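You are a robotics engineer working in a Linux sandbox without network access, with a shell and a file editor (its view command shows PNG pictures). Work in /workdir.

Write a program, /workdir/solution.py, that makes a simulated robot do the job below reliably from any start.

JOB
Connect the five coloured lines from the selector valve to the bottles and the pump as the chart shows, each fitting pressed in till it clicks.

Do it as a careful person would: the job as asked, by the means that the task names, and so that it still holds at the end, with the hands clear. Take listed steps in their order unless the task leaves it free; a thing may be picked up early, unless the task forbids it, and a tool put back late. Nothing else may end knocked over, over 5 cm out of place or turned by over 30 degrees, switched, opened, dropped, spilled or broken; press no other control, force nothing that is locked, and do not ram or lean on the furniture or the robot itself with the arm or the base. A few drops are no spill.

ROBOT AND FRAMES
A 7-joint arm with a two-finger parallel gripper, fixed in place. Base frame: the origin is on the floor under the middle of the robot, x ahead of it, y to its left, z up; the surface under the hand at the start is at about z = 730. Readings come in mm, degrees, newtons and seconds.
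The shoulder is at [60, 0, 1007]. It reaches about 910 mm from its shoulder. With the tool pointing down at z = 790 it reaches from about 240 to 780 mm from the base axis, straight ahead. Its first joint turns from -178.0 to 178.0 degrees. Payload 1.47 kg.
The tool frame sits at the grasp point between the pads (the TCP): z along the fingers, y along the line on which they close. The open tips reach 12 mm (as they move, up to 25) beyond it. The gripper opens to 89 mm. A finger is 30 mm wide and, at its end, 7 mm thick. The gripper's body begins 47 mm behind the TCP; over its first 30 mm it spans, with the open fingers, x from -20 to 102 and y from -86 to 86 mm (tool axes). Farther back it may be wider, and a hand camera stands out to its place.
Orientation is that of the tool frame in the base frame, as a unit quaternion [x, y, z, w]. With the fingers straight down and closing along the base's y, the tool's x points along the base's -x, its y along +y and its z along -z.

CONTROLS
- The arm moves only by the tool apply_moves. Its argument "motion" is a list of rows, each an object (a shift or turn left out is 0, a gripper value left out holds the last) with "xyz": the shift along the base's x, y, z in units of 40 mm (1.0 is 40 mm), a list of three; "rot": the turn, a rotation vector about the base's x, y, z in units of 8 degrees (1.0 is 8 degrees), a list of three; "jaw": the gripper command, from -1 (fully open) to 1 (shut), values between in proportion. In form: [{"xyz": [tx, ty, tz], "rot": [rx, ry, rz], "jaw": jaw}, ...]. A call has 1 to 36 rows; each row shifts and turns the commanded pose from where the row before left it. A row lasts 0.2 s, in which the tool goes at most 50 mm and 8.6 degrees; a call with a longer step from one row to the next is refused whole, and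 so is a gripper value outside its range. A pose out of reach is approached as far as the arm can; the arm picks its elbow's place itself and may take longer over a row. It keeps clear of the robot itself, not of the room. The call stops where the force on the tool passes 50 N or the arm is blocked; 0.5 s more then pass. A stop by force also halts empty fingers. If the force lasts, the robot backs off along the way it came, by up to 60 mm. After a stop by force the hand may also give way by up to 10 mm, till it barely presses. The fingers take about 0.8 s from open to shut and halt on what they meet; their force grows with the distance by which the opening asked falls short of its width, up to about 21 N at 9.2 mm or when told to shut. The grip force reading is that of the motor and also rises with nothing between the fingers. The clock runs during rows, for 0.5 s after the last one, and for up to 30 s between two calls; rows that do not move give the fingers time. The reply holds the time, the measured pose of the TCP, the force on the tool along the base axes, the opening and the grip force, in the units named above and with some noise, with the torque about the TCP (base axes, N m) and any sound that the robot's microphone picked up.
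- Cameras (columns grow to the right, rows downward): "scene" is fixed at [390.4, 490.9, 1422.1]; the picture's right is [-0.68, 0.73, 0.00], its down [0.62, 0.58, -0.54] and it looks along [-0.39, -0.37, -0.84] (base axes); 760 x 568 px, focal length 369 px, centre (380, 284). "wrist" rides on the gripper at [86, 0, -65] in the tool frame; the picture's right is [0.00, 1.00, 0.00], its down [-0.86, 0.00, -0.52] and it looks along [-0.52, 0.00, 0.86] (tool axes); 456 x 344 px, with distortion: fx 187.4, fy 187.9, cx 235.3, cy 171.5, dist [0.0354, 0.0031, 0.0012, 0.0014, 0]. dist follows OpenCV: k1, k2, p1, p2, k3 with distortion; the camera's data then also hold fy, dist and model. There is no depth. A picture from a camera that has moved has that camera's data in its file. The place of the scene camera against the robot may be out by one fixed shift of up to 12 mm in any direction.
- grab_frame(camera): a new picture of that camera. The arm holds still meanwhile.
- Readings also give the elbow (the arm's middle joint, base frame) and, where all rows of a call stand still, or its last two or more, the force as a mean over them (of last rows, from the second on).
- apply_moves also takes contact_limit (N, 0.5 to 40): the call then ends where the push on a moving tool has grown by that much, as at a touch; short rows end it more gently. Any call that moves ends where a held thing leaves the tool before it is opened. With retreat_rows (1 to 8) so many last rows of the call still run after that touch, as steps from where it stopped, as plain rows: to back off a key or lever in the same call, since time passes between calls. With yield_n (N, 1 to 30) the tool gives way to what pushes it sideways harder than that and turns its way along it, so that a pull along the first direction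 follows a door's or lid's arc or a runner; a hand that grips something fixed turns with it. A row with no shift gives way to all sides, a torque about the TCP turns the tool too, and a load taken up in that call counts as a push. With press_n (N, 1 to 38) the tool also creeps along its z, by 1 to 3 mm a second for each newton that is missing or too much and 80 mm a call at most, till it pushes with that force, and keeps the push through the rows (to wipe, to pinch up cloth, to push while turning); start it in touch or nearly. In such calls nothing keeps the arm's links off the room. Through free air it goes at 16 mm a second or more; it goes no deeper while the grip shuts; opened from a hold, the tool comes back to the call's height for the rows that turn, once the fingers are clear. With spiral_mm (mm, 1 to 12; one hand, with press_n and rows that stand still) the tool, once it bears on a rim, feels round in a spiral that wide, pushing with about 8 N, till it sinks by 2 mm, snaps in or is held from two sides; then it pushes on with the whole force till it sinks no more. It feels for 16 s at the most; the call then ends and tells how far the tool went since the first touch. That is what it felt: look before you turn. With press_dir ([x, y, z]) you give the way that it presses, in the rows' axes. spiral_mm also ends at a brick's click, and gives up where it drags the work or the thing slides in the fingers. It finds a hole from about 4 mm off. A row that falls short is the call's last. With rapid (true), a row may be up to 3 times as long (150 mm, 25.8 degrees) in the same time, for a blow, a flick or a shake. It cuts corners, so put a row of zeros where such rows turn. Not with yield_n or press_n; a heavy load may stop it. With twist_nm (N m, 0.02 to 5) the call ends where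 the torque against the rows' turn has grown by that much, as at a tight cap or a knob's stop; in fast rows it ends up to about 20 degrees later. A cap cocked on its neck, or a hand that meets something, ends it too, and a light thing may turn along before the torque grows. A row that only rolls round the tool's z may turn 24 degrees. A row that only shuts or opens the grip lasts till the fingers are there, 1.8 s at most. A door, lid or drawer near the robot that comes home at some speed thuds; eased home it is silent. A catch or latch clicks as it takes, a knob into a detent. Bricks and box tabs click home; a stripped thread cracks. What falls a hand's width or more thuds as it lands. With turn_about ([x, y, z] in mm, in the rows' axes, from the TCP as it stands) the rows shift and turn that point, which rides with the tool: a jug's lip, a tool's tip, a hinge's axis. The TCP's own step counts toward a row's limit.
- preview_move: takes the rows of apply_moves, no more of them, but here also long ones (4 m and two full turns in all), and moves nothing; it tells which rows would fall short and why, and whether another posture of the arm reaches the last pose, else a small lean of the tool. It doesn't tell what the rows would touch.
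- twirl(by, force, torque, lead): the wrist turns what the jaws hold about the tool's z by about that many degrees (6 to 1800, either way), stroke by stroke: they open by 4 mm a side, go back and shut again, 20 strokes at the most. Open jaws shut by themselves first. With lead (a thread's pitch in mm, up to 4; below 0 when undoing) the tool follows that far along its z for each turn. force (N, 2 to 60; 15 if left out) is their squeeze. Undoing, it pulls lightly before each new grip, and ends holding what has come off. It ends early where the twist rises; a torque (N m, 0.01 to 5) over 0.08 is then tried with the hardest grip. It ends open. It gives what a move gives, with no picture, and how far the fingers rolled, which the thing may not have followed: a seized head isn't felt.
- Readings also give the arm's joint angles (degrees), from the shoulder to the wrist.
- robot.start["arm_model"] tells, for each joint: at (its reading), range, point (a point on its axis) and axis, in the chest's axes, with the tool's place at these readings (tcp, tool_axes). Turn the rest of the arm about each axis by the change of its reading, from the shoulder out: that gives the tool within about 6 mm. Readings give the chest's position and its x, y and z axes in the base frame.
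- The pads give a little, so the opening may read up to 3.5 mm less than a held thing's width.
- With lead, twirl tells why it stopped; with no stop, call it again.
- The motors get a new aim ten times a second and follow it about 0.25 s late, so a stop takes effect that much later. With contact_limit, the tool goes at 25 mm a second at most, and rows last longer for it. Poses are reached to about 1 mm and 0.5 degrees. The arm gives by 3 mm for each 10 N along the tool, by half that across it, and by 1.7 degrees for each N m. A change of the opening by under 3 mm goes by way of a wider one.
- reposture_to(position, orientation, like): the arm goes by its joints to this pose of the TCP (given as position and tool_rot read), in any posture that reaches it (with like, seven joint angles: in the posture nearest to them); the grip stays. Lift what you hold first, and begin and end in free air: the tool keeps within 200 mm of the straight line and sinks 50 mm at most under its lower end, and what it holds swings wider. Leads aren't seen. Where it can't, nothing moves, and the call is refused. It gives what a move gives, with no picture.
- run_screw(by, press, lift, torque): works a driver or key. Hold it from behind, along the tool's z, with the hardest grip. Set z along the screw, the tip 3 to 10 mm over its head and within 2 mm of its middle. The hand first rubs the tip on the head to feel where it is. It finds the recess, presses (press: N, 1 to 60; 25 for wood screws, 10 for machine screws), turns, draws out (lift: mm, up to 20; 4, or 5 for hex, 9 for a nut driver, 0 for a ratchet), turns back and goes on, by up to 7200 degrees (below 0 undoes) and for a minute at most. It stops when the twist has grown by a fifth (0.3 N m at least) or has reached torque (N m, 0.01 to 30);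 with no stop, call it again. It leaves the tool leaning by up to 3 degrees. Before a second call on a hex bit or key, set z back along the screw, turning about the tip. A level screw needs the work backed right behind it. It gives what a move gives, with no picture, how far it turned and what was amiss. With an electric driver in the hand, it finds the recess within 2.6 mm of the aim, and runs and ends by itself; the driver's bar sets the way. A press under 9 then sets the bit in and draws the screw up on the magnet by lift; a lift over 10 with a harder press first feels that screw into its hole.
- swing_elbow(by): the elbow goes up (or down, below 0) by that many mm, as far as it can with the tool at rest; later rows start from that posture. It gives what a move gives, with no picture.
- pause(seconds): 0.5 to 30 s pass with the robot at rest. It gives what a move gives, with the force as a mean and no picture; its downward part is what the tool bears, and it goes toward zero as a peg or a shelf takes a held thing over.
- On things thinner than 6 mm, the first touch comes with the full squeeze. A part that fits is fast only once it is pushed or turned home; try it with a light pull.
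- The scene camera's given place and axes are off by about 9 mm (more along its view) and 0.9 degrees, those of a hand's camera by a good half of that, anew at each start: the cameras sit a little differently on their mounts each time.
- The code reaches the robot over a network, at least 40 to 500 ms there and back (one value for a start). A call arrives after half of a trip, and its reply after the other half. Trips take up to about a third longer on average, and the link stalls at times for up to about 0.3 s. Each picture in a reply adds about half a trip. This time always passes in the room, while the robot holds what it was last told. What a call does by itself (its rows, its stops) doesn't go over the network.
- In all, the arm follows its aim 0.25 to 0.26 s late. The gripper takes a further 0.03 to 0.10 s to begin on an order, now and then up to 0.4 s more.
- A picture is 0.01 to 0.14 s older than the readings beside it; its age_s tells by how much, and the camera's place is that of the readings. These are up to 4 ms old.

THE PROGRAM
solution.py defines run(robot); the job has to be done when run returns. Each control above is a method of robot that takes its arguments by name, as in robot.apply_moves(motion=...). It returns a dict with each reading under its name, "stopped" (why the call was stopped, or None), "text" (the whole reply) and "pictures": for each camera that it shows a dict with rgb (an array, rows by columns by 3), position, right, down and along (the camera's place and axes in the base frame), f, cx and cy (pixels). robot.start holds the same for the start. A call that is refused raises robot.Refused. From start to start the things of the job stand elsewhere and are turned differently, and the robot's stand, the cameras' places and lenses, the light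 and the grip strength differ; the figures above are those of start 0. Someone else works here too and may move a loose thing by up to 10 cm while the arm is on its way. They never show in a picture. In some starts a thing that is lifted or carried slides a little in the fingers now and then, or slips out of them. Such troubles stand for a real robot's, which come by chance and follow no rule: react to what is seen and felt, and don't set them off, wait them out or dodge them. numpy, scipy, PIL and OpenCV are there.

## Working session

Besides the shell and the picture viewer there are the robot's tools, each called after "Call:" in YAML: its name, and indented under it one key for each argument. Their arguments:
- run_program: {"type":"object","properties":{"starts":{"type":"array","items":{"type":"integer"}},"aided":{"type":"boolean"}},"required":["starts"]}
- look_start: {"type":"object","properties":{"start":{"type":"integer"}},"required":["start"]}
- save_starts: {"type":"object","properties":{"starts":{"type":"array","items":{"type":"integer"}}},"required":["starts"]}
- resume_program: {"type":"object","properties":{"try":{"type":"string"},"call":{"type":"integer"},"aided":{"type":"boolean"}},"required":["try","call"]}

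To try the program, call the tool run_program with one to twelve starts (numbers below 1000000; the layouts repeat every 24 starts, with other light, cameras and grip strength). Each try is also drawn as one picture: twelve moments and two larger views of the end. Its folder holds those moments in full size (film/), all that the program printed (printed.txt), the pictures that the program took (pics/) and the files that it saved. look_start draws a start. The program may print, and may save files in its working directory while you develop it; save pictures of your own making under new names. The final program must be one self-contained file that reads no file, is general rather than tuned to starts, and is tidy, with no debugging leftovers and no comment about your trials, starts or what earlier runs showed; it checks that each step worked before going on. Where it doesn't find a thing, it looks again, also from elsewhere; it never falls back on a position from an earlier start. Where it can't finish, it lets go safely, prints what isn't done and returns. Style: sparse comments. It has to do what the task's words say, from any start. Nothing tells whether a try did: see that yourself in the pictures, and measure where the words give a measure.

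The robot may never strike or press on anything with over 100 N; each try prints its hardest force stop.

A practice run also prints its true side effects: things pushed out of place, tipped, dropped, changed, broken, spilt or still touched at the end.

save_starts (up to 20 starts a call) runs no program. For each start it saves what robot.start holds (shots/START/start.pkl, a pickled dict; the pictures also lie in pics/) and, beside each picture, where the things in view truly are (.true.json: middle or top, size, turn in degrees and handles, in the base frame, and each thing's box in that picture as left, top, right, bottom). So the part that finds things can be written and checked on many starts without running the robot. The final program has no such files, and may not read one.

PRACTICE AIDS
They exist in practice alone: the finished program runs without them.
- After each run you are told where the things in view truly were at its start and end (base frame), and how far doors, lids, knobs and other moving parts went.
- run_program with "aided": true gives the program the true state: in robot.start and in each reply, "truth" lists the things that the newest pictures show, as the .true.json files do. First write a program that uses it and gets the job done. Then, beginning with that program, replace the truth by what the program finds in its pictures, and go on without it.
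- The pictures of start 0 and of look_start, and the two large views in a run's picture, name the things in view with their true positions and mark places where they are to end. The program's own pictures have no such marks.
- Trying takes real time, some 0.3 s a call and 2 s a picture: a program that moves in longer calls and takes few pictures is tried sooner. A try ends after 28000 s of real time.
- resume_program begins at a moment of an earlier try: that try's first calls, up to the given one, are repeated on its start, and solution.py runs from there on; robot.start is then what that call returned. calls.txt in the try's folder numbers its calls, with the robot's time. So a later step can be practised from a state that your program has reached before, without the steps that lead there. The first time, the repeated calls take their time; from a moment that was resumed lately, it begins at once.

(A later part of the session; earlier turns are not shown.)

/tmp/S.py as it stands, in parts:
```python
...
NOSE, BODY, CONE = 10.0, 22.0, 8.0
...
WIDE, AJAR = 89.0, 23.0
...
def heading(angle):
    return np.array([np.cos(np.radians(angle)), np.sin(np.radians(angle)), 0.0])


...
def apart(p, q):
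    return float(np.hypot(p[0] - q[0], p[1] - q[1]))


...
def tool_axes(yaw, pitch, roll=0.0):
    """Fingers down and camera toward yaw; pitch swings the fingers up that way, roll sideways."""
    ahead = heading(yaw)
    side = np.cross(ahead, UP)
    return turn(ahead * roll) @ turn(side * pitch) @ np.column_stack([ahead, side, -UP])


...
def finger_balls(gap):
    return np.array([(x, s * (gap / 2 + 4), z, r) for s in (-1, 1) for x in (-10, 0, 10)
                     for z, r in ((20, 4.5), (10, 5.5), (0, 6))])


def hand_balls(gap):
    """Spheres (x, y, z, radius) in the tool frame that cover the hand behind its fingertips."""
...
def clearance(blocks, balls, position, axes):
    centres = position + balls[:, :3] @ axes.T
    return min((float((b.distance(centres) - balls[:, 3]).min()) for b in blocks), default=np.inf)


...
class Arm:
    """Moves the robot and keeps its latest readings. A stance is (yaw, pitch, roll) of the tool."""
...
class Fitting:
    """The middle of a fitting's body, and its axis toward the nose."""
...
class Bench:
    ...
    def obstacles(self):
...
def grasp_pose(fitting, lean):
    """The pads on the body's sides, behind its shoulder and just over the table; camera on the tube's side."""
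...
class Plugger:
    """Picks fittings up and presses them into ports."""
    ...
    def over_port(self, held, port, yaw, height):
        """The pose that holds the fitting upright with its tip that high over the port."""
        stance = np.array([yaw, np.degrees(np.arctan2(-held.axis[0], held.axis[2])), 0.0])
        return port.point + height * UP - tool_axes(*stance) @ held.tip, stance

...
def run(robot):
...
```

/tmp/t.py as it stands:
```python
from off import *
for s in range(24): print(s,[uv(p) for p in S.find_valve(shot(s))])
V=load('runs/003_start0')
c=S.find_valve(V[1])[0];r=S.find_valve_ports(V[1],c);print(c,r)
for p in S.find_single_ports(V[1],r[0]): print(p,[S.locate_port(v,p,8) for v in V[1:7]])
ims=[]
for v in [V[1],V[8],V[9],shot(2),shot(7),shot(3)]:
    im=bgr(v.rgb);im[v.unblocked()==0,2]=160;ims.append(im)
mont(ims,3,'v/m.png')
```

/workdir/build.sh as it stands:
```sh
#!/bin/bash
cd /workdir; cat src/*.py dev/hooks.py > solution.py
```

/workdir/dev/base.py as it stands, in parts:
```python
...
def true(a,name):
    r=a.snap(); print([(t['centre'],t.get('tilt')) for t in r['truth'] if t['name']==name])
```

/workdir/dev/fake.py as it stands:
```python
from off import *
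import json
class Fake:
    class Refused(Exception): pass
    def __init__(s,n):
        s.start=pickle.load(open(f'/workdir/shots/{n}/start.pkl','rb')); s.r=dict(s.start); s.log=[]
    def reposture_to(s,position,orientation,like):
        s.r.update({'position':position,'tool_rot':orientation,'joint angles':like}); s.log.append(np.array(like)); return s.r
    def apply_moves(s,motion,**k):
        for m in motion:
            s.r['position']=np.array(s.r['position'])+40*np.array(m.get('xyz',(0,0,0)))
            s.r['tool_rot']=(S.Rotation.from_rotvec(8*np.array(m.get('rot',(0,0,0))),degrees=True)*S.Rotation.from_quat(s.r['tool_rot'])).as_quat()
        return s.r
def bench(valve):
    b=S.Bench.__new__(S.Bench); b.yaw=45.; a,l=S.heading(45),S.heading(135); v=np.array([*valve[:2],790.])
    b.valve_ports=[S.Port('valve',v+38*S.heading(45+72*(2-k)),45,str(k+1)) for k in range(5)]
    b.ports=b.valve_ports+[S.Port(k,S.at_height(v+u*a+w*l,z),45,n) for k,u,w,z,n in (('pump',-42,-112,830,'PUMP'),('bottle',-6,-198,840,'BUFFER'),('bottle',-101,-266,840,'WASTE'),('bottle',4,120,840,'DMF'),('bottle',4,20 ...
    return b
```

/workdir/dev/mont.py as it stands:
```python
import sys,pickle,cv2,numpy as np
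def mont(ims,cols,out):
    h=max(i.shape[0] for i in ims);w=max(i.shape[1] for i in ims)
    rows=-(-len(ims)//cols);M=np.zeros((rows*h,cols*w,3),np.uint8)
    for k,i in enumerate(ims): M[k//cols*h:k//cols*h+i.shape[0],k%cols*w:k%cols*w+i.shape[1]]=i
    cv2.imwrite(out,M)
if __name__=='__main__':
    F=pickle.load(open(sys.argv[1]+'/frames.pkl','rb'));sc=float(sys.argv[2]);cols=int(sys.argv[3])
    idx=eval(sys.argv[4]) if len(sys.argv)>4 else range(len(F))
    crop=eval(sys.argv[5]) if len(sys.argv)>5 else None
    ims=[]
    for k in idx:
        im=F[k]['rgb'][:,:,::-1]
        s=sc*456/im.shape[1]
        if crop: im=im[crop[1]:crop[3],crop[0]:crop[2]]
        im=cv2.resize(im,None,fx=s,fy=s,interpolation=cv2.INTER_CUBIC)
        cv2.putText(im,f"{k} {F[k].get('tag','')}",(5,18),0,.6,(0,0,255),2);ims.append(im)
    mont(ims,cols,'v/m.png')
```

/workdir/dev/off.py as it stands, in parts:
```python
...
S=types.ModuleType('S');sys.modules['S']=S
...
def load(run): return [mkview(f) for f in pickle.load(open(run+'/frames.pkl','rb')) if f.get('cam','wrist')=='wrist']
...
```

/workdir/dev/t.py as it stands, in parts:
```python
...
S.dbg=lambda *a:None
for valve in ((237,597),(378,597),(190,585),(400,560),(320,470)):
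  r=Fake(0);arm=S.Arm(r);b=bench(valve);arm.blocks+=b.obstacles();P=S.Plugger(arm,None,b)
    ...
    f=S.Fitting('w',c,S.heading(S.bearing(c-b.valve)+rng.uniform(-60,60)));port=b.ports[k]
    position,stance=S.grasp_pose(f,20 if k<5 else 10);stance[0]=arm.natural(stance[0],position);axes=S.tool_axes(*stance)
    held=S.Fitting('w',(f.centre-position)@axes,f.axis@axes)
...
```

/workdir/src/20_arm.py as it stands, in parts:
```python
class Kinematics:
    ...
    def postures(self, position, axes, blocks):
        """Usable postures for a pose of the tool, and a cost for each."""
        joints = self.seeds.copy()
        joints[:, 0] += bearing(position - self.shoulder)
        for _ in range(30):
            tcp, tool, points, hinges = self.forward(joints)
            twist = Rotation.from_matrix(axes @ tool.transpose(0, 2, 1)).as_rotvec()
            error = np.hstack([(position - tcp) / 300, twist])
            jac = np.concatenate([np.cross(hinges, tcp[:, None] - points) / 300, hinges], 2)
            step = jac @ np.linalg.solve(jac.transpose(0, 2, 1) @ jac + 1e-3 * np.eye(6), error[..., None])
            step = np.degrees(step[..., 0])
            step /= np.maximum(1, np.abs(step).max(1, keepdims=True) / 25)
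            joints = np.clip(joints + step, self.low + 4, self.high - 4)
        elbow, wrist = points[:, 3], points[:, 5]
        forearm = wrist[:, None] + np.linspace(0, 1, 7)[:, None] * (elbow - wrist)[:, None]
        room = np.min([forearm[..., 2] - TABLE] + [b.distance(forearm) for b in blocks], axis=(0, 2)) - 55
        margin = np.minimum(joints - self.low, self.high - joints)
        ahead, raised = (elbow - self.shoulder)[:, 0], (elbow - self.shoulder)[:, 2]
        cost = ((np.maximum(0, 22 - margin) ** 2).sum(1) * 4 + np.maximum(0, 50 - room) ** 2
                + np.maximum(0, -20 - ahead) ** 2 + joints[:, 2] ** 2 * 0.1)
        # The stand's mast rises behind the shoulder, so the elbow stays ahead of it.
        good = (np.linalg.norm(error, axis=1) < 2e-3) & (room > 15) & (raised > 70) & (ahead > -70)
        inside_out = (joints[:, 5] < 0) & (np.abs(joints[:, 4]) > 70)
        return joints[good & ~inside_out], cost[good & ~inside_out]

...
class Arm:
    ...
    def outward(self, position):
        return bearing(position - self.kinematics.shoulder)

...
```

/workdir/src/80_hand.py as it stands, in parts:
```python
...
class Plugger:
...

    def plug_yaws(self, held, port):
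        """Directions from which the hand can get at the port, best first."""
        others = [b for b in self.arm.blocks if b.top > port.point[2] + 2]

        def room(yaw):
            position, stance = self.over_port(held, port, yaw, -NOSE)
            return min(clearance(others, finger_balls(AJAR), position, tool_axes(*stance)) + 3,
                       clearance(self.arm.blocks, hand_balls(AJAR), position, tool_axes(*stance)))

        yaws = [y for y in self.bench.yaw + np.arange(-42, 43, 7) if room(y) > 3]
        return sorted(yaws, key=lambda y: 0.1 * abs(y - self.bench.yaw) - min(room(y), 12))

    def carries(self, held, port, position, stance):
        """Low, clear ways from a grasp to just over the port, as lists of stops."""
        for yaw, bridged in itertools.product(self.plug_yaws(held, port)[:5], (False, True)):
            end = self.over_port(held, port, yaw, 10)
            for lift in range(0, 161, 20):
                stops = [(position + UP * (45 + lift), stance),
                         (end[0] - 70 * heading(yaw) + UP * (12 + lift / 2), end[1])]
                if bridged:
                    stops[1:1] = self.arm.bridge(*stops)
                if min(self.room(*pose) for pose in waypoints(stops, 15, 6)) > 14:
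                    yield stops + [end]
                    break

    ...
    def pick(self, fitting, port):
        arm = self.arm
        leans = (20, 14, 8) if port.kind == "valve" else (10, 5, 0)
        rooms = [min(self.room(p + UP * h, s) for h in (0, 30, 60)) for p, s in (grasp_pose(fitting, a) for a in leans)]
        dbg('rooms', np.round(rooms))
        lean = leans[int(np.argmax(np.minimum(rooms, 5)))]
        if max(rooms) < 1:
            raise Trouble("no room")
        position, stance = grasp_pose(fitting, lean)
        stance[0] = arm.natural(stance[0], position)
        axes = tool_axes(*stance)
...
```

```bash
cd /workdir && cat > dev/t2.py <<'EOF'
from fake import *
V=[]
for s in range(24):
    T=[t for f in glob.glob(f'shots/{s}/pics/*.true.json') for t in json.load(open(f))['things']]
    L={t['name']:np.array(t['centre']) for t in T if t['name'].endswith('line')}
    ref={'red line':(177,172),'white line':(153,134),'yellow line':(135,99),'blue line':(101,82),'green line':(86,37)}
    v=np.median([L[k][:2]+ref[k] for k in L],0);V.append(v)
    print(s,v.round(),round(np.hypot(v[0]-60,v[1])),end=' | ')
print()
r=Fake(0);arm=S.Arm(r)
for valve in ((237,597),(378,597),(100,597),(450,450)):
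    b=bench(valve);arm.blocks=b.obstacles();P=S.Plugger(arm,None,b)
    print(valve,'     ',' '.join(f'{y:9d}' for y in range(-30,121,15)))
    for port in b.ports:
        f=S.Fitting('w',np.array([100,500,736.4]),S.heading(0))
        position,stance=S.grasp_pose(f,20 if port.kind=='valve' else 15);axes=S.tool_axes(*stance)
        held=S.Fitting('w',(f.centre-position)@axes,f.axis@axes);o=[]
        others = [k for k in arm.blocks if k.top > port.point[2] + 2]
        for y in range(-30,121,15):
            p,s=P.over_port(held,port,y,-10);q,c=arm.kinematics.postures(p,S.tool_axes(*s),arm.blocks)
            room=min(S.clearance(others, S.finger_balls(23), p, S.tool_axes(*s)) + 3,S.clearance(arm.blocks, S.hand_balls(23), p, S.tool_axes(*s)))
            o.append(f"{room:3.0f}:{c.min():4.0f}{'^' if q[c.argmin(),5]>0 else 'v'}" if len(c) else f'{room:3.0f}:  -  ')
        print(f'{port.name:7s}',f'{arm.outward(port.point):4.0f}{S.apart(port.point,arm.kinematics.shoulder):4.0f}',' '.join(o))
EOF
python3 dev/t2.py
```

```text
0 [237. 597.] 623 | 1 [378. 597.] 676 | 2 [341. 541.] 610 | 3 [315. 590.] 643 | 4 [273. 633.] 668 | 5 [360. 597.] 668 | 6 [212. 627.] 645 | 7 [281. 621.] 659 | 8 [274. 630.] 665 | 9 [308. 597.] 646 | 10 [414. 561.] 663 | 11 [378. 526.] 615 | 12 [205. 622.] 639 | 13 [378. 596.] 676 | 14 [278. 553.] 594 | 15 [340. 551.] 618 | 16 [308. 521.] 577 | 17 [379. 597.] 677 | 18 [279. 628.] 665 | 19 [362. 475.] 563 | 20 [309. 586.] 637 | 21 [385. 503.] 599 | 22 [272. 632.] 667 | 23 [269. 610.] 645 | 
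(237, 597)             -30       -15         0        15        30        45        60        75        90       105       120
1         77 607 -20:  -    -9:  36^  10:  16^  25:   4^  23:   0^  20:  21^  17:  59v  14:  62v  14:  61v  -7:  39^ -14:   0^
2         76 651 -28:  -   -28:  -   -20:  11^ -13:   1^   8:   0^  14:   2^  14:  48v  14:  61v  -0:  56v  -8:   4^ -26:   0^
3         72 656 -34:  -   -24:  -   -17:   0^   6:   0^  14:   0^  14:   8^   7:  51v  -7:  59v -14:  46^ -26:   0^ -35:   0^
4         70 617 -18:  -    -4:   0^  14:   0^  14:   0^  14:   0^  -2:  47v -11:  61v -18:  62v -18:  75^ -18:   6^ -18:   0^
5         73 585  -5:  -    14:   4^  14:   3^  14:   0^  17:   0^  20:  55v  16:  62v  -3:  62v -10:  62v -18:  44^ -18:   0^
PUMP      65 538  14:   0^  18:   0^  19:   0^  18:   0^  19:   0v  21:  15v  19: 279v  18: 123v  11:   4v -10:  42^ -14:   0^
BUFFER    55 550   1:   0^   2:   0^  14:   0^  14:   6^  14:   0v  14:  59v  -4: 160v -10:   5v -10:   0v   3:   0^  14:   0^
WASTE     49 447  14:   0^  14:   1^  14:  73^  14:   6v  14: 167v  14:1659v  14: 531v  14:  30v  14: 172^  14:  22^  14:   1^
DMF       82 691   2:  -    14:  -    14:  -    14:  43^  14:  10^  14:   0^  14:   4v  14:   0v  14:   0v  14:   6^  14:   0^
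WATER     87 746  14:  -    14:  -    14:  -    14:  -    14:  65^  14:  14^  14:   1^  14:   2v  14:   0v  14:   4^   2:   0^
(378, 597)             -30       -15         0        15        30        45        60        75        90       105       120
1         65 654 -20:  -    -9:   0^  10:   0^  25:   0^  23:   0^  20:  40^  17:  58v  14:  53v  14:  14^  -7:   0^ -14:   0^
2         65 699 -28:  -   -28:  -   -20:   0^ -13:   0^   8:   0^  14:  14^  14:  51v  14:  42v  -0:   1^  -8:   0^ -26:   1^
3         61 713 -34:  -   -24:  -   -17:   0^   6:   0^  14:   0^  14:  20^   7:  55v  -7:  29^ -14:   0^ -26:   0^ -35:   0^
4         59 678 -18:  -    -4:   0^  14:   0^  14:   0^  14:   0^  -2:  42v -11:  58v -18:  38v -18:   0^ -18:   0^ -18:   0^
5         61 641  -5:  -    14:   0^  14:   0^  14:   0^  17:   4^  20:  51v  16:  61v  -3:  53v -10:   9^ -18:   0^ -18:   0^
PUMP      53 611  14:   0^  18:   0^  19:   0^  18:   0^  19:   0v  21:   0v  19:   0v  18:   0v  11:   0v -10:   0^ -14:   0^
BUFFER    45 641   1:   0^   2:   0^  14:   0^  14:   0v  14:   0v  14:   0v  -4:   0v -10:   0v -10:   0^   3:   0^  14:   0^
WASTE     38 550  14:   0^  14:   0^  14:   0v  14:   1v  14:  95v  14: 107v  14:   2v  14:   0v  14:   0^  14:   0^  14:   0^
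DMF       71 724   2:  -    14:  -    14:   0^  14:   0^  14:   0^  14:   0^  14:   0v  14:   0v  14:   0v  14:   0^  14:   0^
WATER     77 765  14:  -    14:  -    14:  -    14:   1^  14:   0^  14:   0^  14:   0v  14:   0v  14:   0v  14:   0^   2:   0^
(100, 597)             -30       -15         0        15        30        45        60        75        90       105       120
1         90 591 -20:  -    -9:  -    10: 458^  25: 124^  23:  76^  20:  38^  17:  52^  14:  64v  14:  62v  -7: 255v -14:  47^
2         88 631 -28:  -   -28:  -   -20:  -   -13: 103^   8:  53^  14:  23^  14:  19^  14:  56v  -0:  61v  -8:  97^ -26:   5^
3         84 627 -34:  -   -24:  -   -17: 104^   6:  46^  14:  20^  14:   4^   7:  42^  -7:  59v -14: 251v -26:  57^ -35:   0^
4         83 584 -18:  -    -4: 954^  14:  63^  14:  38^  14:  18^  -2:  14^ -11:  61v -18:  61v -18: 192v -18: 106^ -18:  16^
5         87 561  -5:  -    14: 995^  14: 114^  14:  76^  17:  49^  20:  29^  16: 122^  -3:  97v -10:  89v -18: 243^ -18:  72^
PUMP      80 496  14:  58^  18:  57^  19:  51^  18:  42^  19:  41^  21: 215^  19: 498^  18: 987v  11: 240v -10:  87v -14: 123^
BUFFER    69 486   1:   1^   2:   3^  14:   3^  14:   2^  14: 116^  14: 183v  -4: 645v -10: 483v -10:  43v   3:   1v  14:   7^
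WASTE     65 372  14:  40^  14:  79^  14: 134^  14: 231^  14: 737^  14:2020^  14:  -    14:1709^  14: 488v  14: 471^  14: 177^
DMF       94 686   2:  -    14:  -    14:  -    14:  -    14: 181^  14:  76^  14:  41^  14:  31^  14:   1v  14:  81v  14:   2^
WATER     98 752  14:  -    14:  -    14:  -    14:  -    14:  -    14: 206^  14:  82^  14:  25^  14:  32v  14:   9v   2:   0^
(450, 450)             -30       -15         0        15        30        45        60        75        90       105       120
1         52 567 -20:   0^  -9:   0^  10:   0^  25:  41^  23:  62v  20:  61v  17:  59v  14:  62v  14:  29^  -7:   0^ -14:   0^
2         52 611 -28:   0^ -28:   0^ -20:   0^ -13:   1^   8:  53v  14:  62v  14:  62v  14:  53v  -0:   1^  -8:   1^ -26:   0^
3         49 633 -34:   0^ -24:   0^ -17:   0^   6:   1^  14:  50v  14:  60v   7:  57v  -7:  26^ -14:   0^ -26:   0^ -35:   0^
4         46 606 -18:   0^  -4:   0^  14:   0^  14:  28^  14:  60v  -2:  62v -11:  61v -18:  35^ -18:   0^ -18:   0^ -18:   0^
5         47 564  -5:   0^  14:   0^  14:   0^  14:  56v  17:  60v  20:  95v  16:  58v  -3:  61v -10:   9^ -18:   0^ -18:   0^
PUMP      38 556  14:   0^  18:   0^  19:   0v  18:   2v  19: 100v  21: 112v  19:   2v  18:   0v  11:   0^ -10:   0^ -14:   0^
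BUFFER    30 608   1:   0^   2:   0^  14:   0v  14:   0v  14:   0v  14:   0v  -4:   0v -10:   0^ -10:   0^   3:   0^  14:   0^
WASTE     21 541  14:   0^  14:   0v  14:   8v  14: 192v  14: 100v  14:   3v  14:  18^  14:   0^  14:   0^  14:   0^  14:   0^
DMF       60 620   2:   0^  14:   0^  14:   0^  14:   0^  14:   0v  14:   0v  14:   0v  14:   0v  14:   0v  14:   0^  14:   0^
WATER     67 647  14:  -    14:   0^  14:   0^  14:   0^  14:   0v  14:   0v  14:   0v  14:   0v  14:   0v  14:   0^   2:   0^
```

```bash
cd /workdir && python3 - <<'EOF'
s=open('src/20_arm.py').read()
s=s.replace('''+ np.maximum(0, -20 - ahead) ** 2 + joints[:, 2] ** 2 * 0.1)''','''+ np.maximum(0, -20 - ahead) ** 2 + joints[:, 2] ** 2 * 0.1
                + np.maximum(0, joints[:, 3] - 148) ** 2 + np.maximum(0, -joints[:, 5]))''')
open('src/20_arm.py','w').write(s)
s=open('src/80_hand.py').read()
i=s.index('    def plug_yaws');j=s.index('    def carries')
s=s[:i]+'''    def plug_yaws(self, held, port):
        """Directions from which hand and arm can get at the port, best first."""
        blocks, rated = self.arm.blocks, []
        for yaw in self.bench.yaw + np.arange(-63, 64, 7):
            position, stance = self.over_port(held, port, yaw, -NOSE)
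            axes = tool_axes(*stance)
            room = min(clearance([b for b in blocks if b.top > port.point[2] + 2], finger_balls(AJAR), position, axes) + 3,
                       clearance(blocks, hand_balls(AJAR), position, axes))
            strain = self.arm.kinematics.postures(position, axes, blocks)[1] if room > 3 else []
            if len(strain):
                rated.append((min(strain) / 20 - min(room, 13) + 0.03 * abs(yaw - self.bench.yaw), yaw))
        return [yaw for _, yaw in sorted(rated)]

'''+s[j:]
s=s.replace("else (10, 5, 0)","else (14, 8, 2)")
open('src/80_hand.py','w').write(s)
EOF
sed -i 's/((237,597),(378,597),(190,585),(400,560),(320,470))/((205,622),(378,597),(308,521),(362,475))/; s/20 if k<5 else 10/20 if k<5 else 14/' dev/t.py; python3 dev/t.py | cut -c1-150; ./build.sh
```

```text
1 45.0 45.0 3 45 [  85.   29.   10.  121. -119.   56.  149.] 12
2 45.0 45.0 3 45 [  72.   36.   22.  113. -123.   59.  143.] 12
3 45.0 45.0 3 45 [  75.   34.   12.  114. -126.   52.  147.] 12
4 31.0 31.0 3 45 [  86.   32.    4.  116. -107.   58.  146.] 16
5 38.0 38.0 3 45 [ 86.  53.  19. 109.  65. -75. -25.] 15
PUMP 17.0 17.0 3 45 [ 88.  24.   7. 126. -96.  74. 149.] 12
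BUFFER 17.0 17.0 3 45 [  86.   18.   -5.  133. -105.   64.  152.] 13
WASTE -11.0 -11.0 3 45 [ 90.  18.  -2. 133. -75.  81. 151.] 12
DMF 52.0 52.0 3 45 [ 91.  61.  21.  85.  56. -68. -41.] 14
WATER 66.0 66.0 3 45 [  78.   44.   24.   95. -136.   49.  137.] 12
(205, 622) 19.506757736206055 [  53.  -17.  -16.   75. -136.  -82.  -78.] [109.  61.  44. 153.  70.  88. 152.]
1 31.0 31.0 3 65 [  58.   34.   21.  116. -123.   58.  145.] 12
2 38.0 38.0 3 45 [  55.   38.   20.  109. -132.   51.  144.] 12
3 38.0 38.0 3 45 [  37.   44.   36.  108. -140.   54.  137.] 12
4 31.0 31.0 3 45 [  53.   35.   17.  113. -130.   52.  146.] 12
5 24.0 24.0 3 45 [  54.   34.   23.  118. -119.   62.  145.] 12
PUMP 10.0 10.0 3 45 [ 64.  55.  19. 101.  68. -80. -30.] 14
BUFFER 10.0 10.0 3 45 [  49.   27.   11.  120. -120.   60.  148.] 12
WASTE 87.0 87.0 3 45 [ 123.  -73. -101.  135.   28.   12. -117.] 17
DMF 45.0 45.0 3 45 [ 93.  55.  -7.  95.  55. -52. -21.] 12
WATER 45.0 45.0 3 45 [  72.   44.   18.   93. -125.   54.  135.] 12
(378, 597) 20.026105403900146 [  19.  -73. -105.   59. -140.  -91. -117.] [159.  58.  57. 162.  70.  95. 149.]
1 17.0 17.0 3 45 [ 91.  27.  -1. 125. -95.  64. 150.] 12
2 38.0 38.0 3 45 [ 91.  47.  -2. 122.  56. -62.  -9.] 13
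3 31.0 31.0 3 45 [  74.   27.    3.  125. -122.   53.  153.] 13
4 17.0 17.0 3 45 [  84.   26.   -4.  125. -104.   58.  151.] 13
5 10.0 10.0 3 45 [ 92.  26.  -6. 126. -90.  64. 150.] 13
PUMP -4.0 -4.0 3 45 [ 56.  25.  29. 128. -92.  86. 150.] 13
BUFFER -4.0 -4.0 3 45 [  47.   21.   24.  132. -102.   77.  149.] 13
WASTE 101.0 101.0 3 65 [ 107.  -72. -103.  139.    9.   36. -108.] 12
DMF 38.0 38.0 3 45 [  83.   26.    9.  121. -117.   61.  148.] 12
WATER 45.0 45.0 3 45 [ 89.  57.  19.  92.  61. -72. -36.] 14
(308, 521) 19.095162868499756 [ -11.  -72. -103.   92. -122.  -80. -108.] [115.  57.  83. 175.  64.  93. 154.]
1 10.0 10.0 3 45 [ 86.  25.  -3. 128. -94.  64. 151.] 16
2 38.0 38.0 3 65 [  42.   23.   29.  135. -139.   57.  154.] 12
3 24.0 24.0 3 45 [  63.   25.    9.  127. -122.   56.  153.] 12
4 10.0 10.0 3 45 [  74.   25.   -1.  127. -104.   60.  152.] 12
5 3.0 3.0 3 45 [ 87.  25.  -7. 128. -90.  64. 151.] 14
PUMP -11.0 -11.0 3 45 [ 99.  24. -26. 130. -81.  67. 150.] 15
BUFFER -4.0 -4.0 3 45 [  71.   17.  -12.  135. -107.   62.  153.] 12
WASTE 87.0 101.0 3 45 [ 108.  -72. -105.  127.    8.   48. -108.] 17
DMF 31.0 31.0 3 45 [ 82.  49.  14. 111.  64. -75. -24.] 14
WATER 45.0 45.0 3 45 [  89.   25.   -1.  122. -124.   54.  152.] 15
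(362, 475) 27.372780084609985 [  26.  -75. -105.   88. -139.  -83. -108.] [168.  49.  41. 174.  69.  91. 157.]
```

Call:
run_program:
  starts: [0,1,5]
  aided: true

```text
start 0: the program ran to its end; ended at 850 s after 538 calls; force stops 0; side effects: none; picture: runs/013_start0/film.png
truly, at the start (base frame, mm): red line middle [60.0, 425.0, 732.0]; red fitting middle [-88.0, 559.0, 736.0], turned 48.0 degrees; red fitting middle [208.0, 290.0, 736.0], turned 48.0 degrees; white line middle [133.0, 443.0, 732.0]; white fitting middle [-15.0, 577.0, 736.0], turned 48.0 degrees; white fitting middle [282.0, 309.0, 736.0], turned 48.0 degrees; yellow line middle [102.0, 498.0, 732.0]; yellow fitting middle [-40.0, 639.0, 736.0], turned 45.0 degrees; yellow fitting middle [243.0, 356.0, 736.0], turned 45.0 degrees; blue line middle [136.0, 515.0, 732.0]; blue fitting middle [-5.0, 657.0, 736.0], turned 45.0 degrees; blue fitting middle [278.0, 374.0, 736.0], turned 45.0 degrees; green line middle [151.0, 562.0, 732.0]; green fitting middle [7.0, 701.0, 736.0], turned 46.0 degrees; green fitting middle [294.0, 422.0, 736.0], turned 46.0 degrees
truly, at the end (base frame, mm): red line middle [144.0, 676.0, 834.0]; red fitting middle [156.0, 686.0, 852.0], turned 112.0 degrees; red fitting middle [220.0, 631.0, 801.0], turned -113.0 degrees; white line middle [278.0, 482.0, 777.0]; white fitting middle [264.0, 624.0, 802.0], turned 59.0 degrees; white fitting middle [299.0, 294.0, 736.0], turned -170.0 degrees; yellow line middle [310.0, 459.0, 840.0]; yellow fitting middle [271.0, 580.0, 803.0], turned 52.0 degrees; yellow fitting middle [353.0, 339.0, 851.0], turned -176.0 degrees; blue line middle [139.0, 556.0, 732.0]; blue fitting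 middle [-26.0, 666.0, 736.0], turned 62.0 degrees; blue fitting middle [258.0, 408.0, 736.0], turned 17.0 degrees; green line middle [271.0, 515.0, 793.0]; green fitting middle [231.0, 560.0, 800.0], turned 45.0 degrees; green fitting middle [324.0, 377.0, 736.0], turned 30.0 degrees; line chart middle [472.0, 772.0, 863.0], turned -34.0 degrees
0.6]
[265 410s v31] grasp [-0.75 -0.43  1.03] [-0.01  0.15 -0.11] 12.4
[291 454s v33] heard snap
[291 454s v33] press [0. 0.] -0.3/0.1 0.9/1.2 2.3/2.7 2.7/3.6 3.9/4.1 4.3/5.3 4.9/6.9 5.3/8.1 5.8/8.8 6.3/10.3 8.9/9.3 [0.09 0.43]
[297 464s v33] pull [-0.66 -2.92 -4.29] 1.3
[313 488s v35] yellow 4 [([-40.0, 639.0, 736.0], 45.0, 90), ([243.0, 356.0, 736.0], 44.0, 90)]
[313 488s v35] rooms [82. 82. 82.]
[313 488s v35] yaw 30.0 stops 3 lift 45.0
[325 508s v36] touch [ 0.28  0.32 -0.45] [-0.6  0.1  0.5]
[331 516s v37] grasp [-0.52 -0.18 -0.25] [ 0.03  0.2  -0.16] 12.4
[356 558s v39] heard snap
[356 558s v39] press [0. 0.] -1.1/0.3 1.2/0.7 2.4/1.9 3.3/3.5 4.0/3.8 4.7/5.8 5.0/6.9 6.1/8.8 6.3/9.9 9.1/8.3 [0.28 0.03]
[362 569s v39] pull [1.6  2.07 0.11] 2.2
[373 585s v41] yellow WASTE [([271.0, 580.0, 803.0], 52.0, 1), ([269.0, 317.0, 736.0], 20.0, 90)]
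[373 585s v41] rooms [9. 5. 2.]
[373 585s v41] yaw -19.0 stops 3 lift 65.0
[384 605s v42] touch [-0.36  0.21 -0.27] [-0.9  0.4  0.9]
[389 611s v43] grasp [ 0.34 -0.29  0.43] [-0.08  0.03  0.14] 12.4
[392 617s v43] posture [ 98.  -1. -39. 142.  -3.  41. -32.] [83.2, -0.8, -24.1, 141.7, -3.0, 41.2, -32.5]
[413 652s v45] heard snap
[413 652s v45] press [0. 0.] -0.4/0.3 1.3/1.9 1.7/2.8 3.2/4.6 3.6/5.9 4.7/8.4 5.5/10.1 8.3/8.2 [0.49 0.28]
[418 661s v45] pull [ 0.2   0.22 -3.73] 0.4
[434 685s v47] blue 1 [([-5.0, 657.0, 736.0], 45.0, 90), ([278.0, 374.0, 736.0], 44.0, 90)]
[434 685s v47] rooms [23. 25. 21.]
[434 685s v47] yaw 37.0 stops 3 lift 45.0
[448 709s v48] touch [ 0.75 -0.3   2.75] [ 0.  -0.5  1.1]
[453 715s v49] grasp [0.05 1.   5.55] [-0.6  -0.54  4.34] 10.1
[458 724s v49] stopped reposture_to the held thing left the tool; the commanded pose is now the measured one
[458 724s v49] TROUBLE the fitting slipped out of the fingers
[466 736s v50] green 5 [([7.0, 701.0, 736.0], 46.0, 90), ([294.0, 422.0, 736.0], 47.0, 90)]
[466 736s v50] rooms [4. 5. 7.]
[466 736s v50] yaw 23.0 stops 3 lift 65.0
[479 758s v51] touch [ 0.38  0.72 -0.17] [ 0.  -0.5  1.1]
[485 766s v52] grasp [0.88 0.52 0.43] [-0.12 -0.01  0.02] 12.8
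[511 809s v54] heard snap
[511 809s v54] press [0. 0.] -0.6/0.4 0.5/0.2 1.8/1.5 3.0/2.8 3.5/4.2 4.7/4.9 5.3/6.2 6.2/8.5 6.5/9.3 6.8/10.2 8.8/8.6 10.9/9.3 [-0.35 -0.1 ]
[517 820s v54] pull [-0.44 -1.45 -1.96] 0.4
[533 844s v56] green BUFFER [([231.0, 560.0, 800.0], 45.0, 0), ([324.0, 377.0, 736.0], 30.0, 90)]
[533 844s v56] rooms [-12. -10.  -7.]
[533 844s v56] TROUBLE no room
[538 850s v57] real time 490 cpu 20

start 1: the program ran to its end; ended at 715 s after 484 calls; force stops 0; side effects: none; picture: runs/013_start1/film.png
truly, at the start (base frame, mm): red line middle [202.0, 430.0, 732.0]; red fitting middle [64.0, 576.0, 736.0], turned 43.0 degrees; red fitting middle [339.0, 284.0, 736.0], turned 43.0 degrees; white line middle [225.0, 463.0, 732.0]; white fitting middle [84.0, 605.0, 736.0], turned 45.0 degrees; white fitting middle [367.0, 322.0, 736.0], turned 45.0 degrees; yellow line middle [243.0, 498.0, 732.0]; yellow fitting middle [102.0, 639.0, 736.0], turned 45.0 degrees; yellow fitting middle [385.0, 356.0, 736.0], turned 45.0 degrees; blue line middle [278.0, 515.0, 732.0]; blue fitting middle [136.0, 657.0, 736.0], turned 45.0 degrees; blue fitting middle [419.0, 374.0, 736.0], turned 45.0 degrees; green line middle [292.0, 557.0, 732.0]; green fitting middle [146.0, 695.0, 736.0], turned 47.0 degrees; green fitting middle [437.0, 420.0, 736.0], turned 47.0 degrees
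truly, at the end (base frame, mm): red line middle [285.0, 675.0, 834.0]; red fitting middle [296.0, 685.0, 850.0], turned 112.0 degrees; red fitting middle [361.0, 631.0, 802.0], turned -120.0 degrees; white line middle [429.0, 523.0, 822.0]; white fitting middle [405.0, 624.0, 801.0], turned 60.0 degrees; white fitting middle [427.0, 488.0, 841.0], turned 123.0 degrees; yellow line middle [485.0, 481.0, 889.0]; yellow fitting middle [494.0, 339.0, 851.0], turned -116.0 degrees; blue line middle [278.0, 516.0, 732.0]; blue fitting middle [136.0, 657.0, 736.0], turned 45.0 degrees; blue fitting middle [419.0, 374.0, 736.0], turned 45.0 degrees; green line middle [292.0, 557.0, 732.0]; green fitting middle [146.0, 695.0, 736.0], turned 47.0 degrees; green fitting middle [437.0, 420.0, 736.0], turned 47.0 degrees; tip rack middle [711.0, 279.0, 757.0], turned -45.0 degrees; tube block middle [769.0, 228.0, 745.0], turned -45.0 degrees
/4.7 5.7/6.1 6.2/7.0 6.5/9.5 7.2/10.7 11.0/8.2 [-0.17 -0.23]
[274 396s v30] pull [ 0.02  0.5  -3.84] 1.9
[293 425s v32] red DMF [([60.0, 578.0, 736.0], 110.0, 90), ([361.0, 631.0, 802.0], -120.0, 1)]
[293 425s v32] rooms [ 92. 100. 108.]
[293 425s v32] yaw 45.00000000000006 stops 3 lift 45.0
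[304 443s v33] touch [ 0.81  0.56 -0.37] [ 0.4 -0.3  0.3]
[310 451s v34] grasp [ 0.41 -0.24 -0.07] [-0.37  0.07  0.18] 12.2
[339 496s v36] heard snap
[339 496s v36] press [0. 0.] -0.4/0.3 1.0/0.4 2.2/0.6 3.7/1.8 4.7/3.5 5.6/4.4 5.8/5.1 6.1/5.5 6.9/7.2 7.1/7.6 7.9/10.1 8.0/10.6 8.2/10.6 12.0/8.0 [-0.14  0.21]
[345 506s v36] pull [ 3.25  1.9  -5.87] 0.2
[358 526s v37] posture [ 84.  -1. -10. 136. -82.  20. 102.] [70.1, -1.4, 3.2, 136.1, -82.5, 20.4, 102.6]
[361 529s v38] yellow 4 [([102.0, 639.0, 736.0], 45.0, 90), ([385.0, 356.0, 736.0], 44.0, 90)]
[361 529s v38] rooms [82. 82. 82.]
[361 529s v38] yaw 31.000000000000057 stops 3 lift 45.0
[374 548s v39] touch [-1.52  0.72 -0.05] [-1.   0.3  0.8]
[380 555s v40] grasp [0.48 0.02 0.55] [ 0.08 -0.01 -0.11] 12.3
[408 599s v42] heard snap
[408 599s v42] press [0. 0.] -1.0/0.0 0.1/0.3 0.8/1.3 2.7/3.8 3.8/4.8 4.2/5.6 4.5/6.3 5.0/7.5 5.2/7.3 6.2/9.5 6.2/10.0 8.9/8.5 [-0.78 -0.53]
[414 609s v42] pull [-1.18 -3.24 -5.64] 1.2
[428 629s v44] yellow WASTE [([412.0, 580.0, 802.0], 54.0, 1), ([407.0, 308.0, 736.0], -163.0, 90)]
[428 629s v44] rooms [8. 6. 4.]
[428 629s v44] yaw 87.00000000000006 stops 3 lift 65.0
[441 650s v45] touch [ 0.54  1.51 -0.27] [-0.8  0.  -0.7]
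[447 657s v46] grasp [ 0.84 -0.19  0.93] [ 0.19 -0.03 -0.05] 12.9
[474 699s v48] heard snap
[474 699s v48] press [0. 0.] -1.9/-0.2 -0.0/0.1 2.1/0.5 3.7/2.4 3.9/3.1 4.6/3.7 5.7/4.5 6.1/5.8 6.6/7.5 6.9/8.5 10.0/8.4 11.4/7.8 [-0.14 -0.08]
[480 709s v48] pull [ 0.7  -0.32 -0.45] 1.3
Traceback (most recent call last):
  File "solution.py", line 838, in run
    try: _run(_Spy(robot))
         ~~~~^^^^^^^^^^^^^
  File "solution.py", line 786, in run
    view = camera.look_at(at_height(b.valve - 190 * heading(b.yaw), TABLE), 310, b.yaw, 31)
  File "solution.py", line 297, in look_at
    self.arm.travel(position, (yaw, pitch, 0.0))
    ~~~~~~~~~~~~~~~^^^^^^^^^^^^^^^^^^^^^^^^^^^^^
  File "solution.py", line 275, in travel
    self.follow(self.way_to(position, stance))
    ~~~~~~~~~~~^^^^^^^^^^^^^^^^^^^^^^^^^^^^^^^
  File "solution.py", line 247, in follow
    raise Trouble("the arm has no way there")
<run_path>.Trouble: the arm has no way there
[484 714s v49] real time 414 cpu 17

start 5: the program ran to its end; ended at 516 s after 379 calls; force stops 0; side effects: none; picture: runs/013_start5/film.png
truly, at the start (base frame, mm): red line middle [168.0, 441.0, 732.0]; red fitting middle [33.0, 589.0, 736.0], turned 42.0 degrees; red fitting middle [303.0, 294.0, 736.0], turned 42.0 degrees; white line middle [255.0, 425.0, 732.0]; white fitting middle [122.0, 573.0, 736.0], turned 42.0 degrees; white fitting middle [389.0, 276.0, 736.0], turned 42.0 degrees; yellow line middle [224.0, 498.0, 732.0]; yellow fitting middle [81.0, 637.0, 736.0], turned 46.0 degrees; yellow fitting middle [367.0, 358.0, 736.0], turned 46.0 degrees; blue line middle [259.0, 519.0, 732.0]; blue fitting middle [113.0, 655.0, 736.0], turned 47.0 degrees; blue fitting middle [406.0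, 383.0, 736.0], turned 47.0 degrees; green line middle [304.0, 551.0, 732.0]; green fitting middle [167.0, 697.0, 736.0], turned 43.0 degrees; green fitting middle [442.0, 406.0, 736.0], turned 43.0 degrees
truly, at the end (base frame, mm): red line middle [290.0, 670.0, 832.0]; red fitting middle [296.0, 685.0, 852.0], turned 113.0 degrees; red fitting middle [361.0, 631.0, 802.0], turned -117.0 degrees; white line middle [257.0, 428.0, 732.0]; white fitting middle [119.0, 573.0, 736.0], turned 51.0 degrees; white fitting middle [388.0, 277.0, 736.0], turned 42.0 degrees; yellow line middle [483.0, 478.0, 892.0]; yellow fitting middle [412.0, 580.0, 803.0], turned 55.0 degrees; yellow fitting middle [494.0, 338.0, 851.0], turned -121.0 degrees; blue line middle [259.0, 519.0, 732.0]; blue fitting middle [113.0, 655.0, 736.0], turned 47.0 degrees; blue fitting middle [406.0, 383.0, 736.0], turned 47.0 degrees; green line middle [304.0, 551.0, 732.0]; green fitting middle [167.0, 697.0, 736.0], turned 43.0 degrees; green fitting middle [442.0, 406.0, 736.0], turned 43.0 degrees; tip rack middle [711.0, 279.0, 757.0], turned -45.0 degrees
 0.] 0.1/-0.1 0.9/0.7 2.1/2.7 3.7/3.8 4.1/4.6 4.6/6.2 5.1/7.5 5.5/8.3 6.0/9.8 6.2/10.7 9.5/7.9 [-0.63 -0.27]
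[166 214s v21] pull [ 0.52  2.63 -4.1 ] 2.1
[185 240s v23] red DMF [([49.0, 595.0, 736.0], 103.0, 89), ([361.0, 631.0, 802.0], -118.0, 0)]
[185 240s v23] rooms [ 94. 100. 108.]
[185 240s v23] yaw 46.000000000000114 stops 3 lift 45.0
[197 257s v24] touch [ 0.29  0.17 -0.47] [-1.4  0.5  0.2]
[203 264s v25] grasp [ 0.19 -0.13  0.43] [-0.22 -0.09  0.14] 12.1
[231 306s v27] heard snap
[231 306s v27] press [0. 0.] -0.5/-0.3 0.5/0.1 1.7/-0.2 2.6/1.7 3.7/2.5 5.1/3.9 5.3/4.5 5.8/5.9 6.3/7.2 6.6/7.5 7.3/8.7 7.8/10.6 11.2/8.6 [-0.55  0.09]
[237 315s v27] pull [-0.8  -1.32  0.2 ] 1.4
[250 333s v28] posture [ 89.  -2. -16. 136. -83.  19. 101.] [74.1, -1.7, -1.6, 136.4, -82.9, 19.1, 101.4]
[253 336s v29] yellow 4 [([82.0, 637.0, 736.0], 46.0, 90), ([367.0, 358.0, 736.0], 46.0, 90)]
[253 336s v29] rooms [97. 97. 98.]
[253 336s v29] yaw 32.000000000000114 stops 3 lift 45.0
[267 356s v30] touch [ 0.    0.95 -0.25] [ 0.   0.  -0.2]
[273 363s v31] grasp [-0.3   0.15  0.75] [0.05 0.15 0.06] 12.3
[300 402s v33] heard snap
[300 402s v33] press [0. 0.] -0.8/-0.2 0.3/0.5 1.2/1.4 2.3/2.4 2.7/3.6 4.0/4.7 4.5/5.9 5.3/8.3 5.8/9.3 6.2/10.0 9.0/7.6 [0.44 0.16]
[306 412s v33] pull [2.58 2.   1.22] 1.8
[321 433s v35] yellow WASTE [([413.0, 581.0, 803.0], 55.0, 2), ([389.0, 307.0, 736.0], -169.0, 90)]
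[321 433s v35] rooms [22. 21. 21.]
[321 433s v35] yaw 81.00000000000011 stops 3 lift 45.0
[334 453s v36] touch [ 0.51 -0.29 -0.27] [0.  0.3 1.6]
[339 458s v37] grasp [-0.09  0.11  0.73] [ 0.23 -0.13 -0.18] 12.4
[363 493s v39] heard snap
[363 493s v39] press [0. 0.] 0.3/0.3 1.5/2.2 2.4/2.9 3.3/3.7 4.2/6.1 4.7/7.3 5.3/9.1 7.9/8.3 8.7/7.6 [-0.33 -0.37]
[369 502s v39] pull [-0.97  0.67 -2.28] 0.5
Traceback (most recent call last):
  File "solution.py", line 838, in run
    try: _run(_Spy(robot))
         ~~~~^^^^^^^^^^^^^
  File "solution.py", line 786, in run
    view = camera.look_at(at_height(b.valve - 190 * heading(b.yaw), TABLE), 310, b.yaw, 31)
  File "solution.py", line 297, in look_at
    self.arm.travel(position, (yaw, pitch, 0.0))
    ~~~~~~~~~~~~~~~^^^^^^^^^^^^^^^^^^^^^^^^^^^^^
  File "solution.py", line 275, in travel
    self.follow(self.way_to(position, stance))
    ~~~~~~~~~~~^^^^^^^^^^^^^^^^^^^^^^^^^^^^^^^
  File "solution.py", line 247, in follow
    raise Trouble("the arm has no way there")
<run_path>.Trouble: the arm has no way there
[379 516s v40] real time 306 cpu 15
```

```bash
cd /workdir && for s in 0 1 5; do echo == $s; grep -v "press \[0. 0.\]\|heard snap\|pull\| yaw " runs/013_start$s/printed.txt | cut -c1-200 | head -24; done
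cat > dev/sel.py <<'EOF'
import sys,pickle,cv2,numpy as np
from mont import mont
# usage: sel.py steps scale cols crop run...
steps=sys.argv[1].split(',');sc=float(sys.argv[2]);cols=int(sys.argv[3]);crop=eval(sys.argv[4]);ims=[]
for r in sys.argv[5:]:
    F=pickle.load(open(r+'/frames.pkl','rb'))
    for k,f in enumerate(F):
        if f['info'].get('step') in steps or str(k) in steps:
            im=f['rgb'][:,:,::-1]
            if crop: im=im[crop[1]:crop[3],crop[0]:crop[2]]
            im=cv2.resize(im,None,fx=sc,fy=sc,interpolation=cv2.INTER_CUBIC)
            cv2.putText(im,f"s{r.split('start')[-1]}:{k} {f['info'].get('step','')} {f['info'].get('port','')}",(3,14),0,.5,(0,0,255),2);ims.append(im)
mont(ims,cols,'v/m.png')
EOF
python3 dev/sel.py overview,end 1 4 None runs/013_start0
```

```text
== 0
[7 9s v1] valve? [array([244.21, 603.49, 790.  ])]
[13 17s v2] digits [0.7  0.84]
[20 27s v3] calib 10 0.006 [-1.06  2.96  0.65 -0.32 -0.27 -0.02] [238.4  597.91 784.  ] 38.83
[26 35s v4] calib 15 0.017 [-2.17  4.8   1.31 -0.02 -0.21 -0.03] [237.42 597.57 788.1 ] 38.02
[32 44s v5] calib 20 0.021 [-2.76  4.71 -1.06 -0.16 -0.19 -0.18] [236.84 597.29 790.62] 38.01
[40 57s v6] calib 25 0.036 [-2.73  4.67 -2.12 -0.17 -0.19 -0.25] [236.83 597.27 790.57] 38.18
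[40 57s v6] tour (array([157.7 , 520.86, 790.57]), 370, np.float64(44.0), 31) the arm has no way there
[54 78s v8] false port Port(kind='bottle', point=array([616.83, 313.27, 840.  ]), yaw=0.0, name='', plugged=False)
[92 129s v14] calib 63 0.046 [-2.33  4.73 -0.87 -0.15 -0.29 -0.42] [236.85 597.29 790.55] 38.01
[92 129s v14] [[-96.5, -266.7, 49.7], [-2.9, -198.0, 50.6], [2.0, 120.0, 49.6], [0.6, 205.1, 49.3], [-39.9, -112.8, 39.8]]
[105 152s v16] white 3 [([-15.0, 577.0, 736.0], 48.0, 90), ([282.0, 309.0, 736.0], 48.0, 90)]
[105 152s v16] rooms [108. 109. 110.]
[119 175s v17] touch [ 0.17 -0.11 -0.15] [0.4 0.  0.3]
[124 181s v18] grasp [ 0.07 -0.31  0.75] [-0.02  0.04 -0.19] 12.9
[171 257s v22] white PUMP [([263.0, 624.0, 802.0], 59.0, 2), ([289.0, 294.0, 736.0], -172.0, 90)]
[171 257s v22] rooms [-16. -11.  -7.]
[171 257s v22] TROUBLE no room
[175 262s v23] red 2 [([-88.0, 559.0, 736.0], 48.0, 90), ([208.0, 290.0, 736.0], 48.0, 90)]
[175 262s v23] rooms [83. 82. 82.]
[187 282s v24] touch [ 0.13  0.41 -0.45] [-0.4  0.5  0.9]
[193 290s v25] grasp [-0.07  0.41  0.85] [-0.24  0.01 -0.36] 12.2
[196 296s v25] posture [ 55.  -1.  16. 147.  -6.  38. -47.] [69.6, -0.8, 1.3, 146.4, -6.6, 37.8, -46.2]
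[197 298s v25] posture [ 48.  -0.  24. 148.  14.  25. -48.] [69.5, -0.5, 1.8, 148.2, 14.4, 24.7, -48.0]
[247 382s v29] red DMF [([-79.0, 567.0, 736.0], 113.0, 90), ([220.0, 631.0, 801.0], -113.0, 0)]
== 1
[8 10s v1] valve? [array([390.55, 604.07, 790.  ])]
[14 17s v2] digits [0.69 0.85]
[21 26s v3] calib 10 0.008 [-2.81  3.27  5.64 -0.19 -0.06  0.02] [377.72 597.27 790.83] 39.95
[27 34s v4] calib 15 0.01 [-4.49  1.99 12.78 -0.79  0.28  0.12] [377.29 597.19 795.04] 37.85
[33 41s v5] calib 20 0.021 [-3.57  2.06 16.47 -0.58  0.25  0.35] [378.3  597.39 791.17] 37.9
[41 53s v6] calib 25 0.039 [-3.59  1.75 15.42 -0.62  0.25  0.02] [378.34 597.38 790.54] 38.19
[76 97s v12] calib 54 0.063 [-3.15  1.98 16.3  -0.55  0.14 -0.05] [378.37 597.37 790.5 ] 38.03
[76 97s v12] [[-101.0, -264.9, 50.4], [-5.7, -198.2, 49.6], [-41.7, -112.0, 38.6], [3.5, 119.7, 51.5], [4.0, 204.9, 50.4]]
[86 111s v14] white 3 [([84.0, 605.0, 736.0], 45.0, 90), ([367.0, 322.0, 736.0], 45.0, 90)]
[86 111s v14] rooms [120. 119. 118.]
[100 133s v15] touch [-0.22 -0.78 -0.45] [-0.5  0.2 -0.2]
[105 138s v16] grasp [-0.02 -0.18  0.55] [0.16 0.23 0.26] 12.2
[152 212s v19] posture [ 82.  -2. -14. 137. -78.  18.  96.] [69.3, -2.4, -1.1, 137.3, -77.8, 18.1, 96.2]
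[155 215s v20] white PUMP [([405.0, 624.0, 801.0], 60.0, 2), ([379.0, 298.0, 737.0], 178.0, 86)]
[155 215s v20] rooms [29. 31. 35.]
[167 234s v21] touch [ 1.08  0.19 -0.27] [-0.6 -0.1  0. ]
[173 242s v22] grasp [ 0.38  0.79 -0.27] [-0.02 -0.25  0.04] 13.0
[226 323s v26] red 2 [([64.0, 576.0, 736.0], 43.0, 90), ([339.0, 284.0, 736.0], 43.0, 90)]
[226 323s v26] rooms [94. 93. 90.]
[238 341s v27] touch [ 0.37  0.33 -0.35] [-0.1  0.3 -0.3]
[242 346s v28] grasp [-0.03  0.13  0.65] [ 0.09 -0.02 -0.04] 12.7
[293 425s v32] red DMF [([60.0, 578.0, 736.0], 110.0, 90), ([361.0, 631.0, 802.0], -120.0, 1)]
[293 425s v32] rooms [ 92. 100. 108.]
[304 443s v33] touch [ 0.81  0.56 -0.37] [ 0.4 -0.3  0.3]
== 5
[7 8s v1] valve? [array([373.13, 599.15, 790.  ])]
[13 14s v2] digits [0.68 0.82]
[20 23s v3] calib 10 0.009 [ 1.46  3.05  2.54 -0.33  0.42  0.04] [377.69 597.49 794.07] 38.83
[26 30s v4] calib 15 0.021 [ 0.53  3.89  2.76 -0.27  0.38  0.05] [376.36 597.41 798.32] 38.05
[32 37s v5] calib 20 0.024 [ 2.22  4.08 10.59  0.13  0.38  0.17] [378.45 597.7  790.18] 38.08
[40 48s v6] calib 25 0.033 [2.14 4.18 8.82 0.12 0.4  0.21] [378.48 597.65 790.48] 38.32
[75 90s v12] calib 58 0.069 [ 2.26  3.87 11.09  0.07  0.35  0.41] [378.46 597.64 790.41] 37.92
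[75 90s v12] [[-105.6, -263.5, 49.8], [-9.6, -197.9, 50.0], [-43.7, -111.4, 38.6], [5.9, 119.6, 51.0], [7.5, 204.8, 50.2]]
[85 104s v14] white 3 [([122.0, 573.0, 736.0], 42.0, 90), ([389.0, 276.0, 736.0], 42.0, 90)]
[85 104s v14] rooms [116. 116. 117.]
[99 123s v15] touch [-0.09  0.23  2.85] [ 0.  -0.1  0.1]
[105 130s v16] grasp [1.41 0.73 7.55] [ 0.91 -0.82  5.19] 0.0
[106 132s v16] stopped apply_moves stopped in row 4: the held thing left the tool; the commanded pose is now the measured one
[107 133s v16] TROUBLE the fitting slipped out of the fingers
[117 144s v17] red 2 [([33.0, 589.0, 736.0], 42.0, 90), ([303.0, 294.0, 736.0], 42.0, 90)]
[117 144s v17] rooms [124. 123. 119.]
[129 161s v18] touch [-0.91  0.27 -0.35] [ 0.1 -1.   0.2]
[135 168s v19] grasp [-0.11  0.47  1.15] [ 0.22  0.01 -0.05] 12.9
[185 240s v23] red DMF [([49.0, 595.0, 736.0], 103.0, 89), ([361.0, 631.0, 802.0], -118.0, 0)]
[185 240s v23] rooms [ 94. 100. 108.]
[197 257s v24] touch [ 0.29  0.17 -0.47] [-1.4  0.5  0.2]
[203 264s v25] grasp [ 0.19 -0.13  0.43] [-0.22 -0.09  0.14] 12.1
[250 333s v28] posture [ 89.  -2. -16. 136. -83.  19. 101.] [74.1, -1.7, -1.6, 136.4, -82.9, 19.1, 101.4]
[253 336s v29] yellow 4 [([82.0, 637.0, 736.0], 46.0, 90), ([367.0, 358.0, 736.0], 46.0, 90)]
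```

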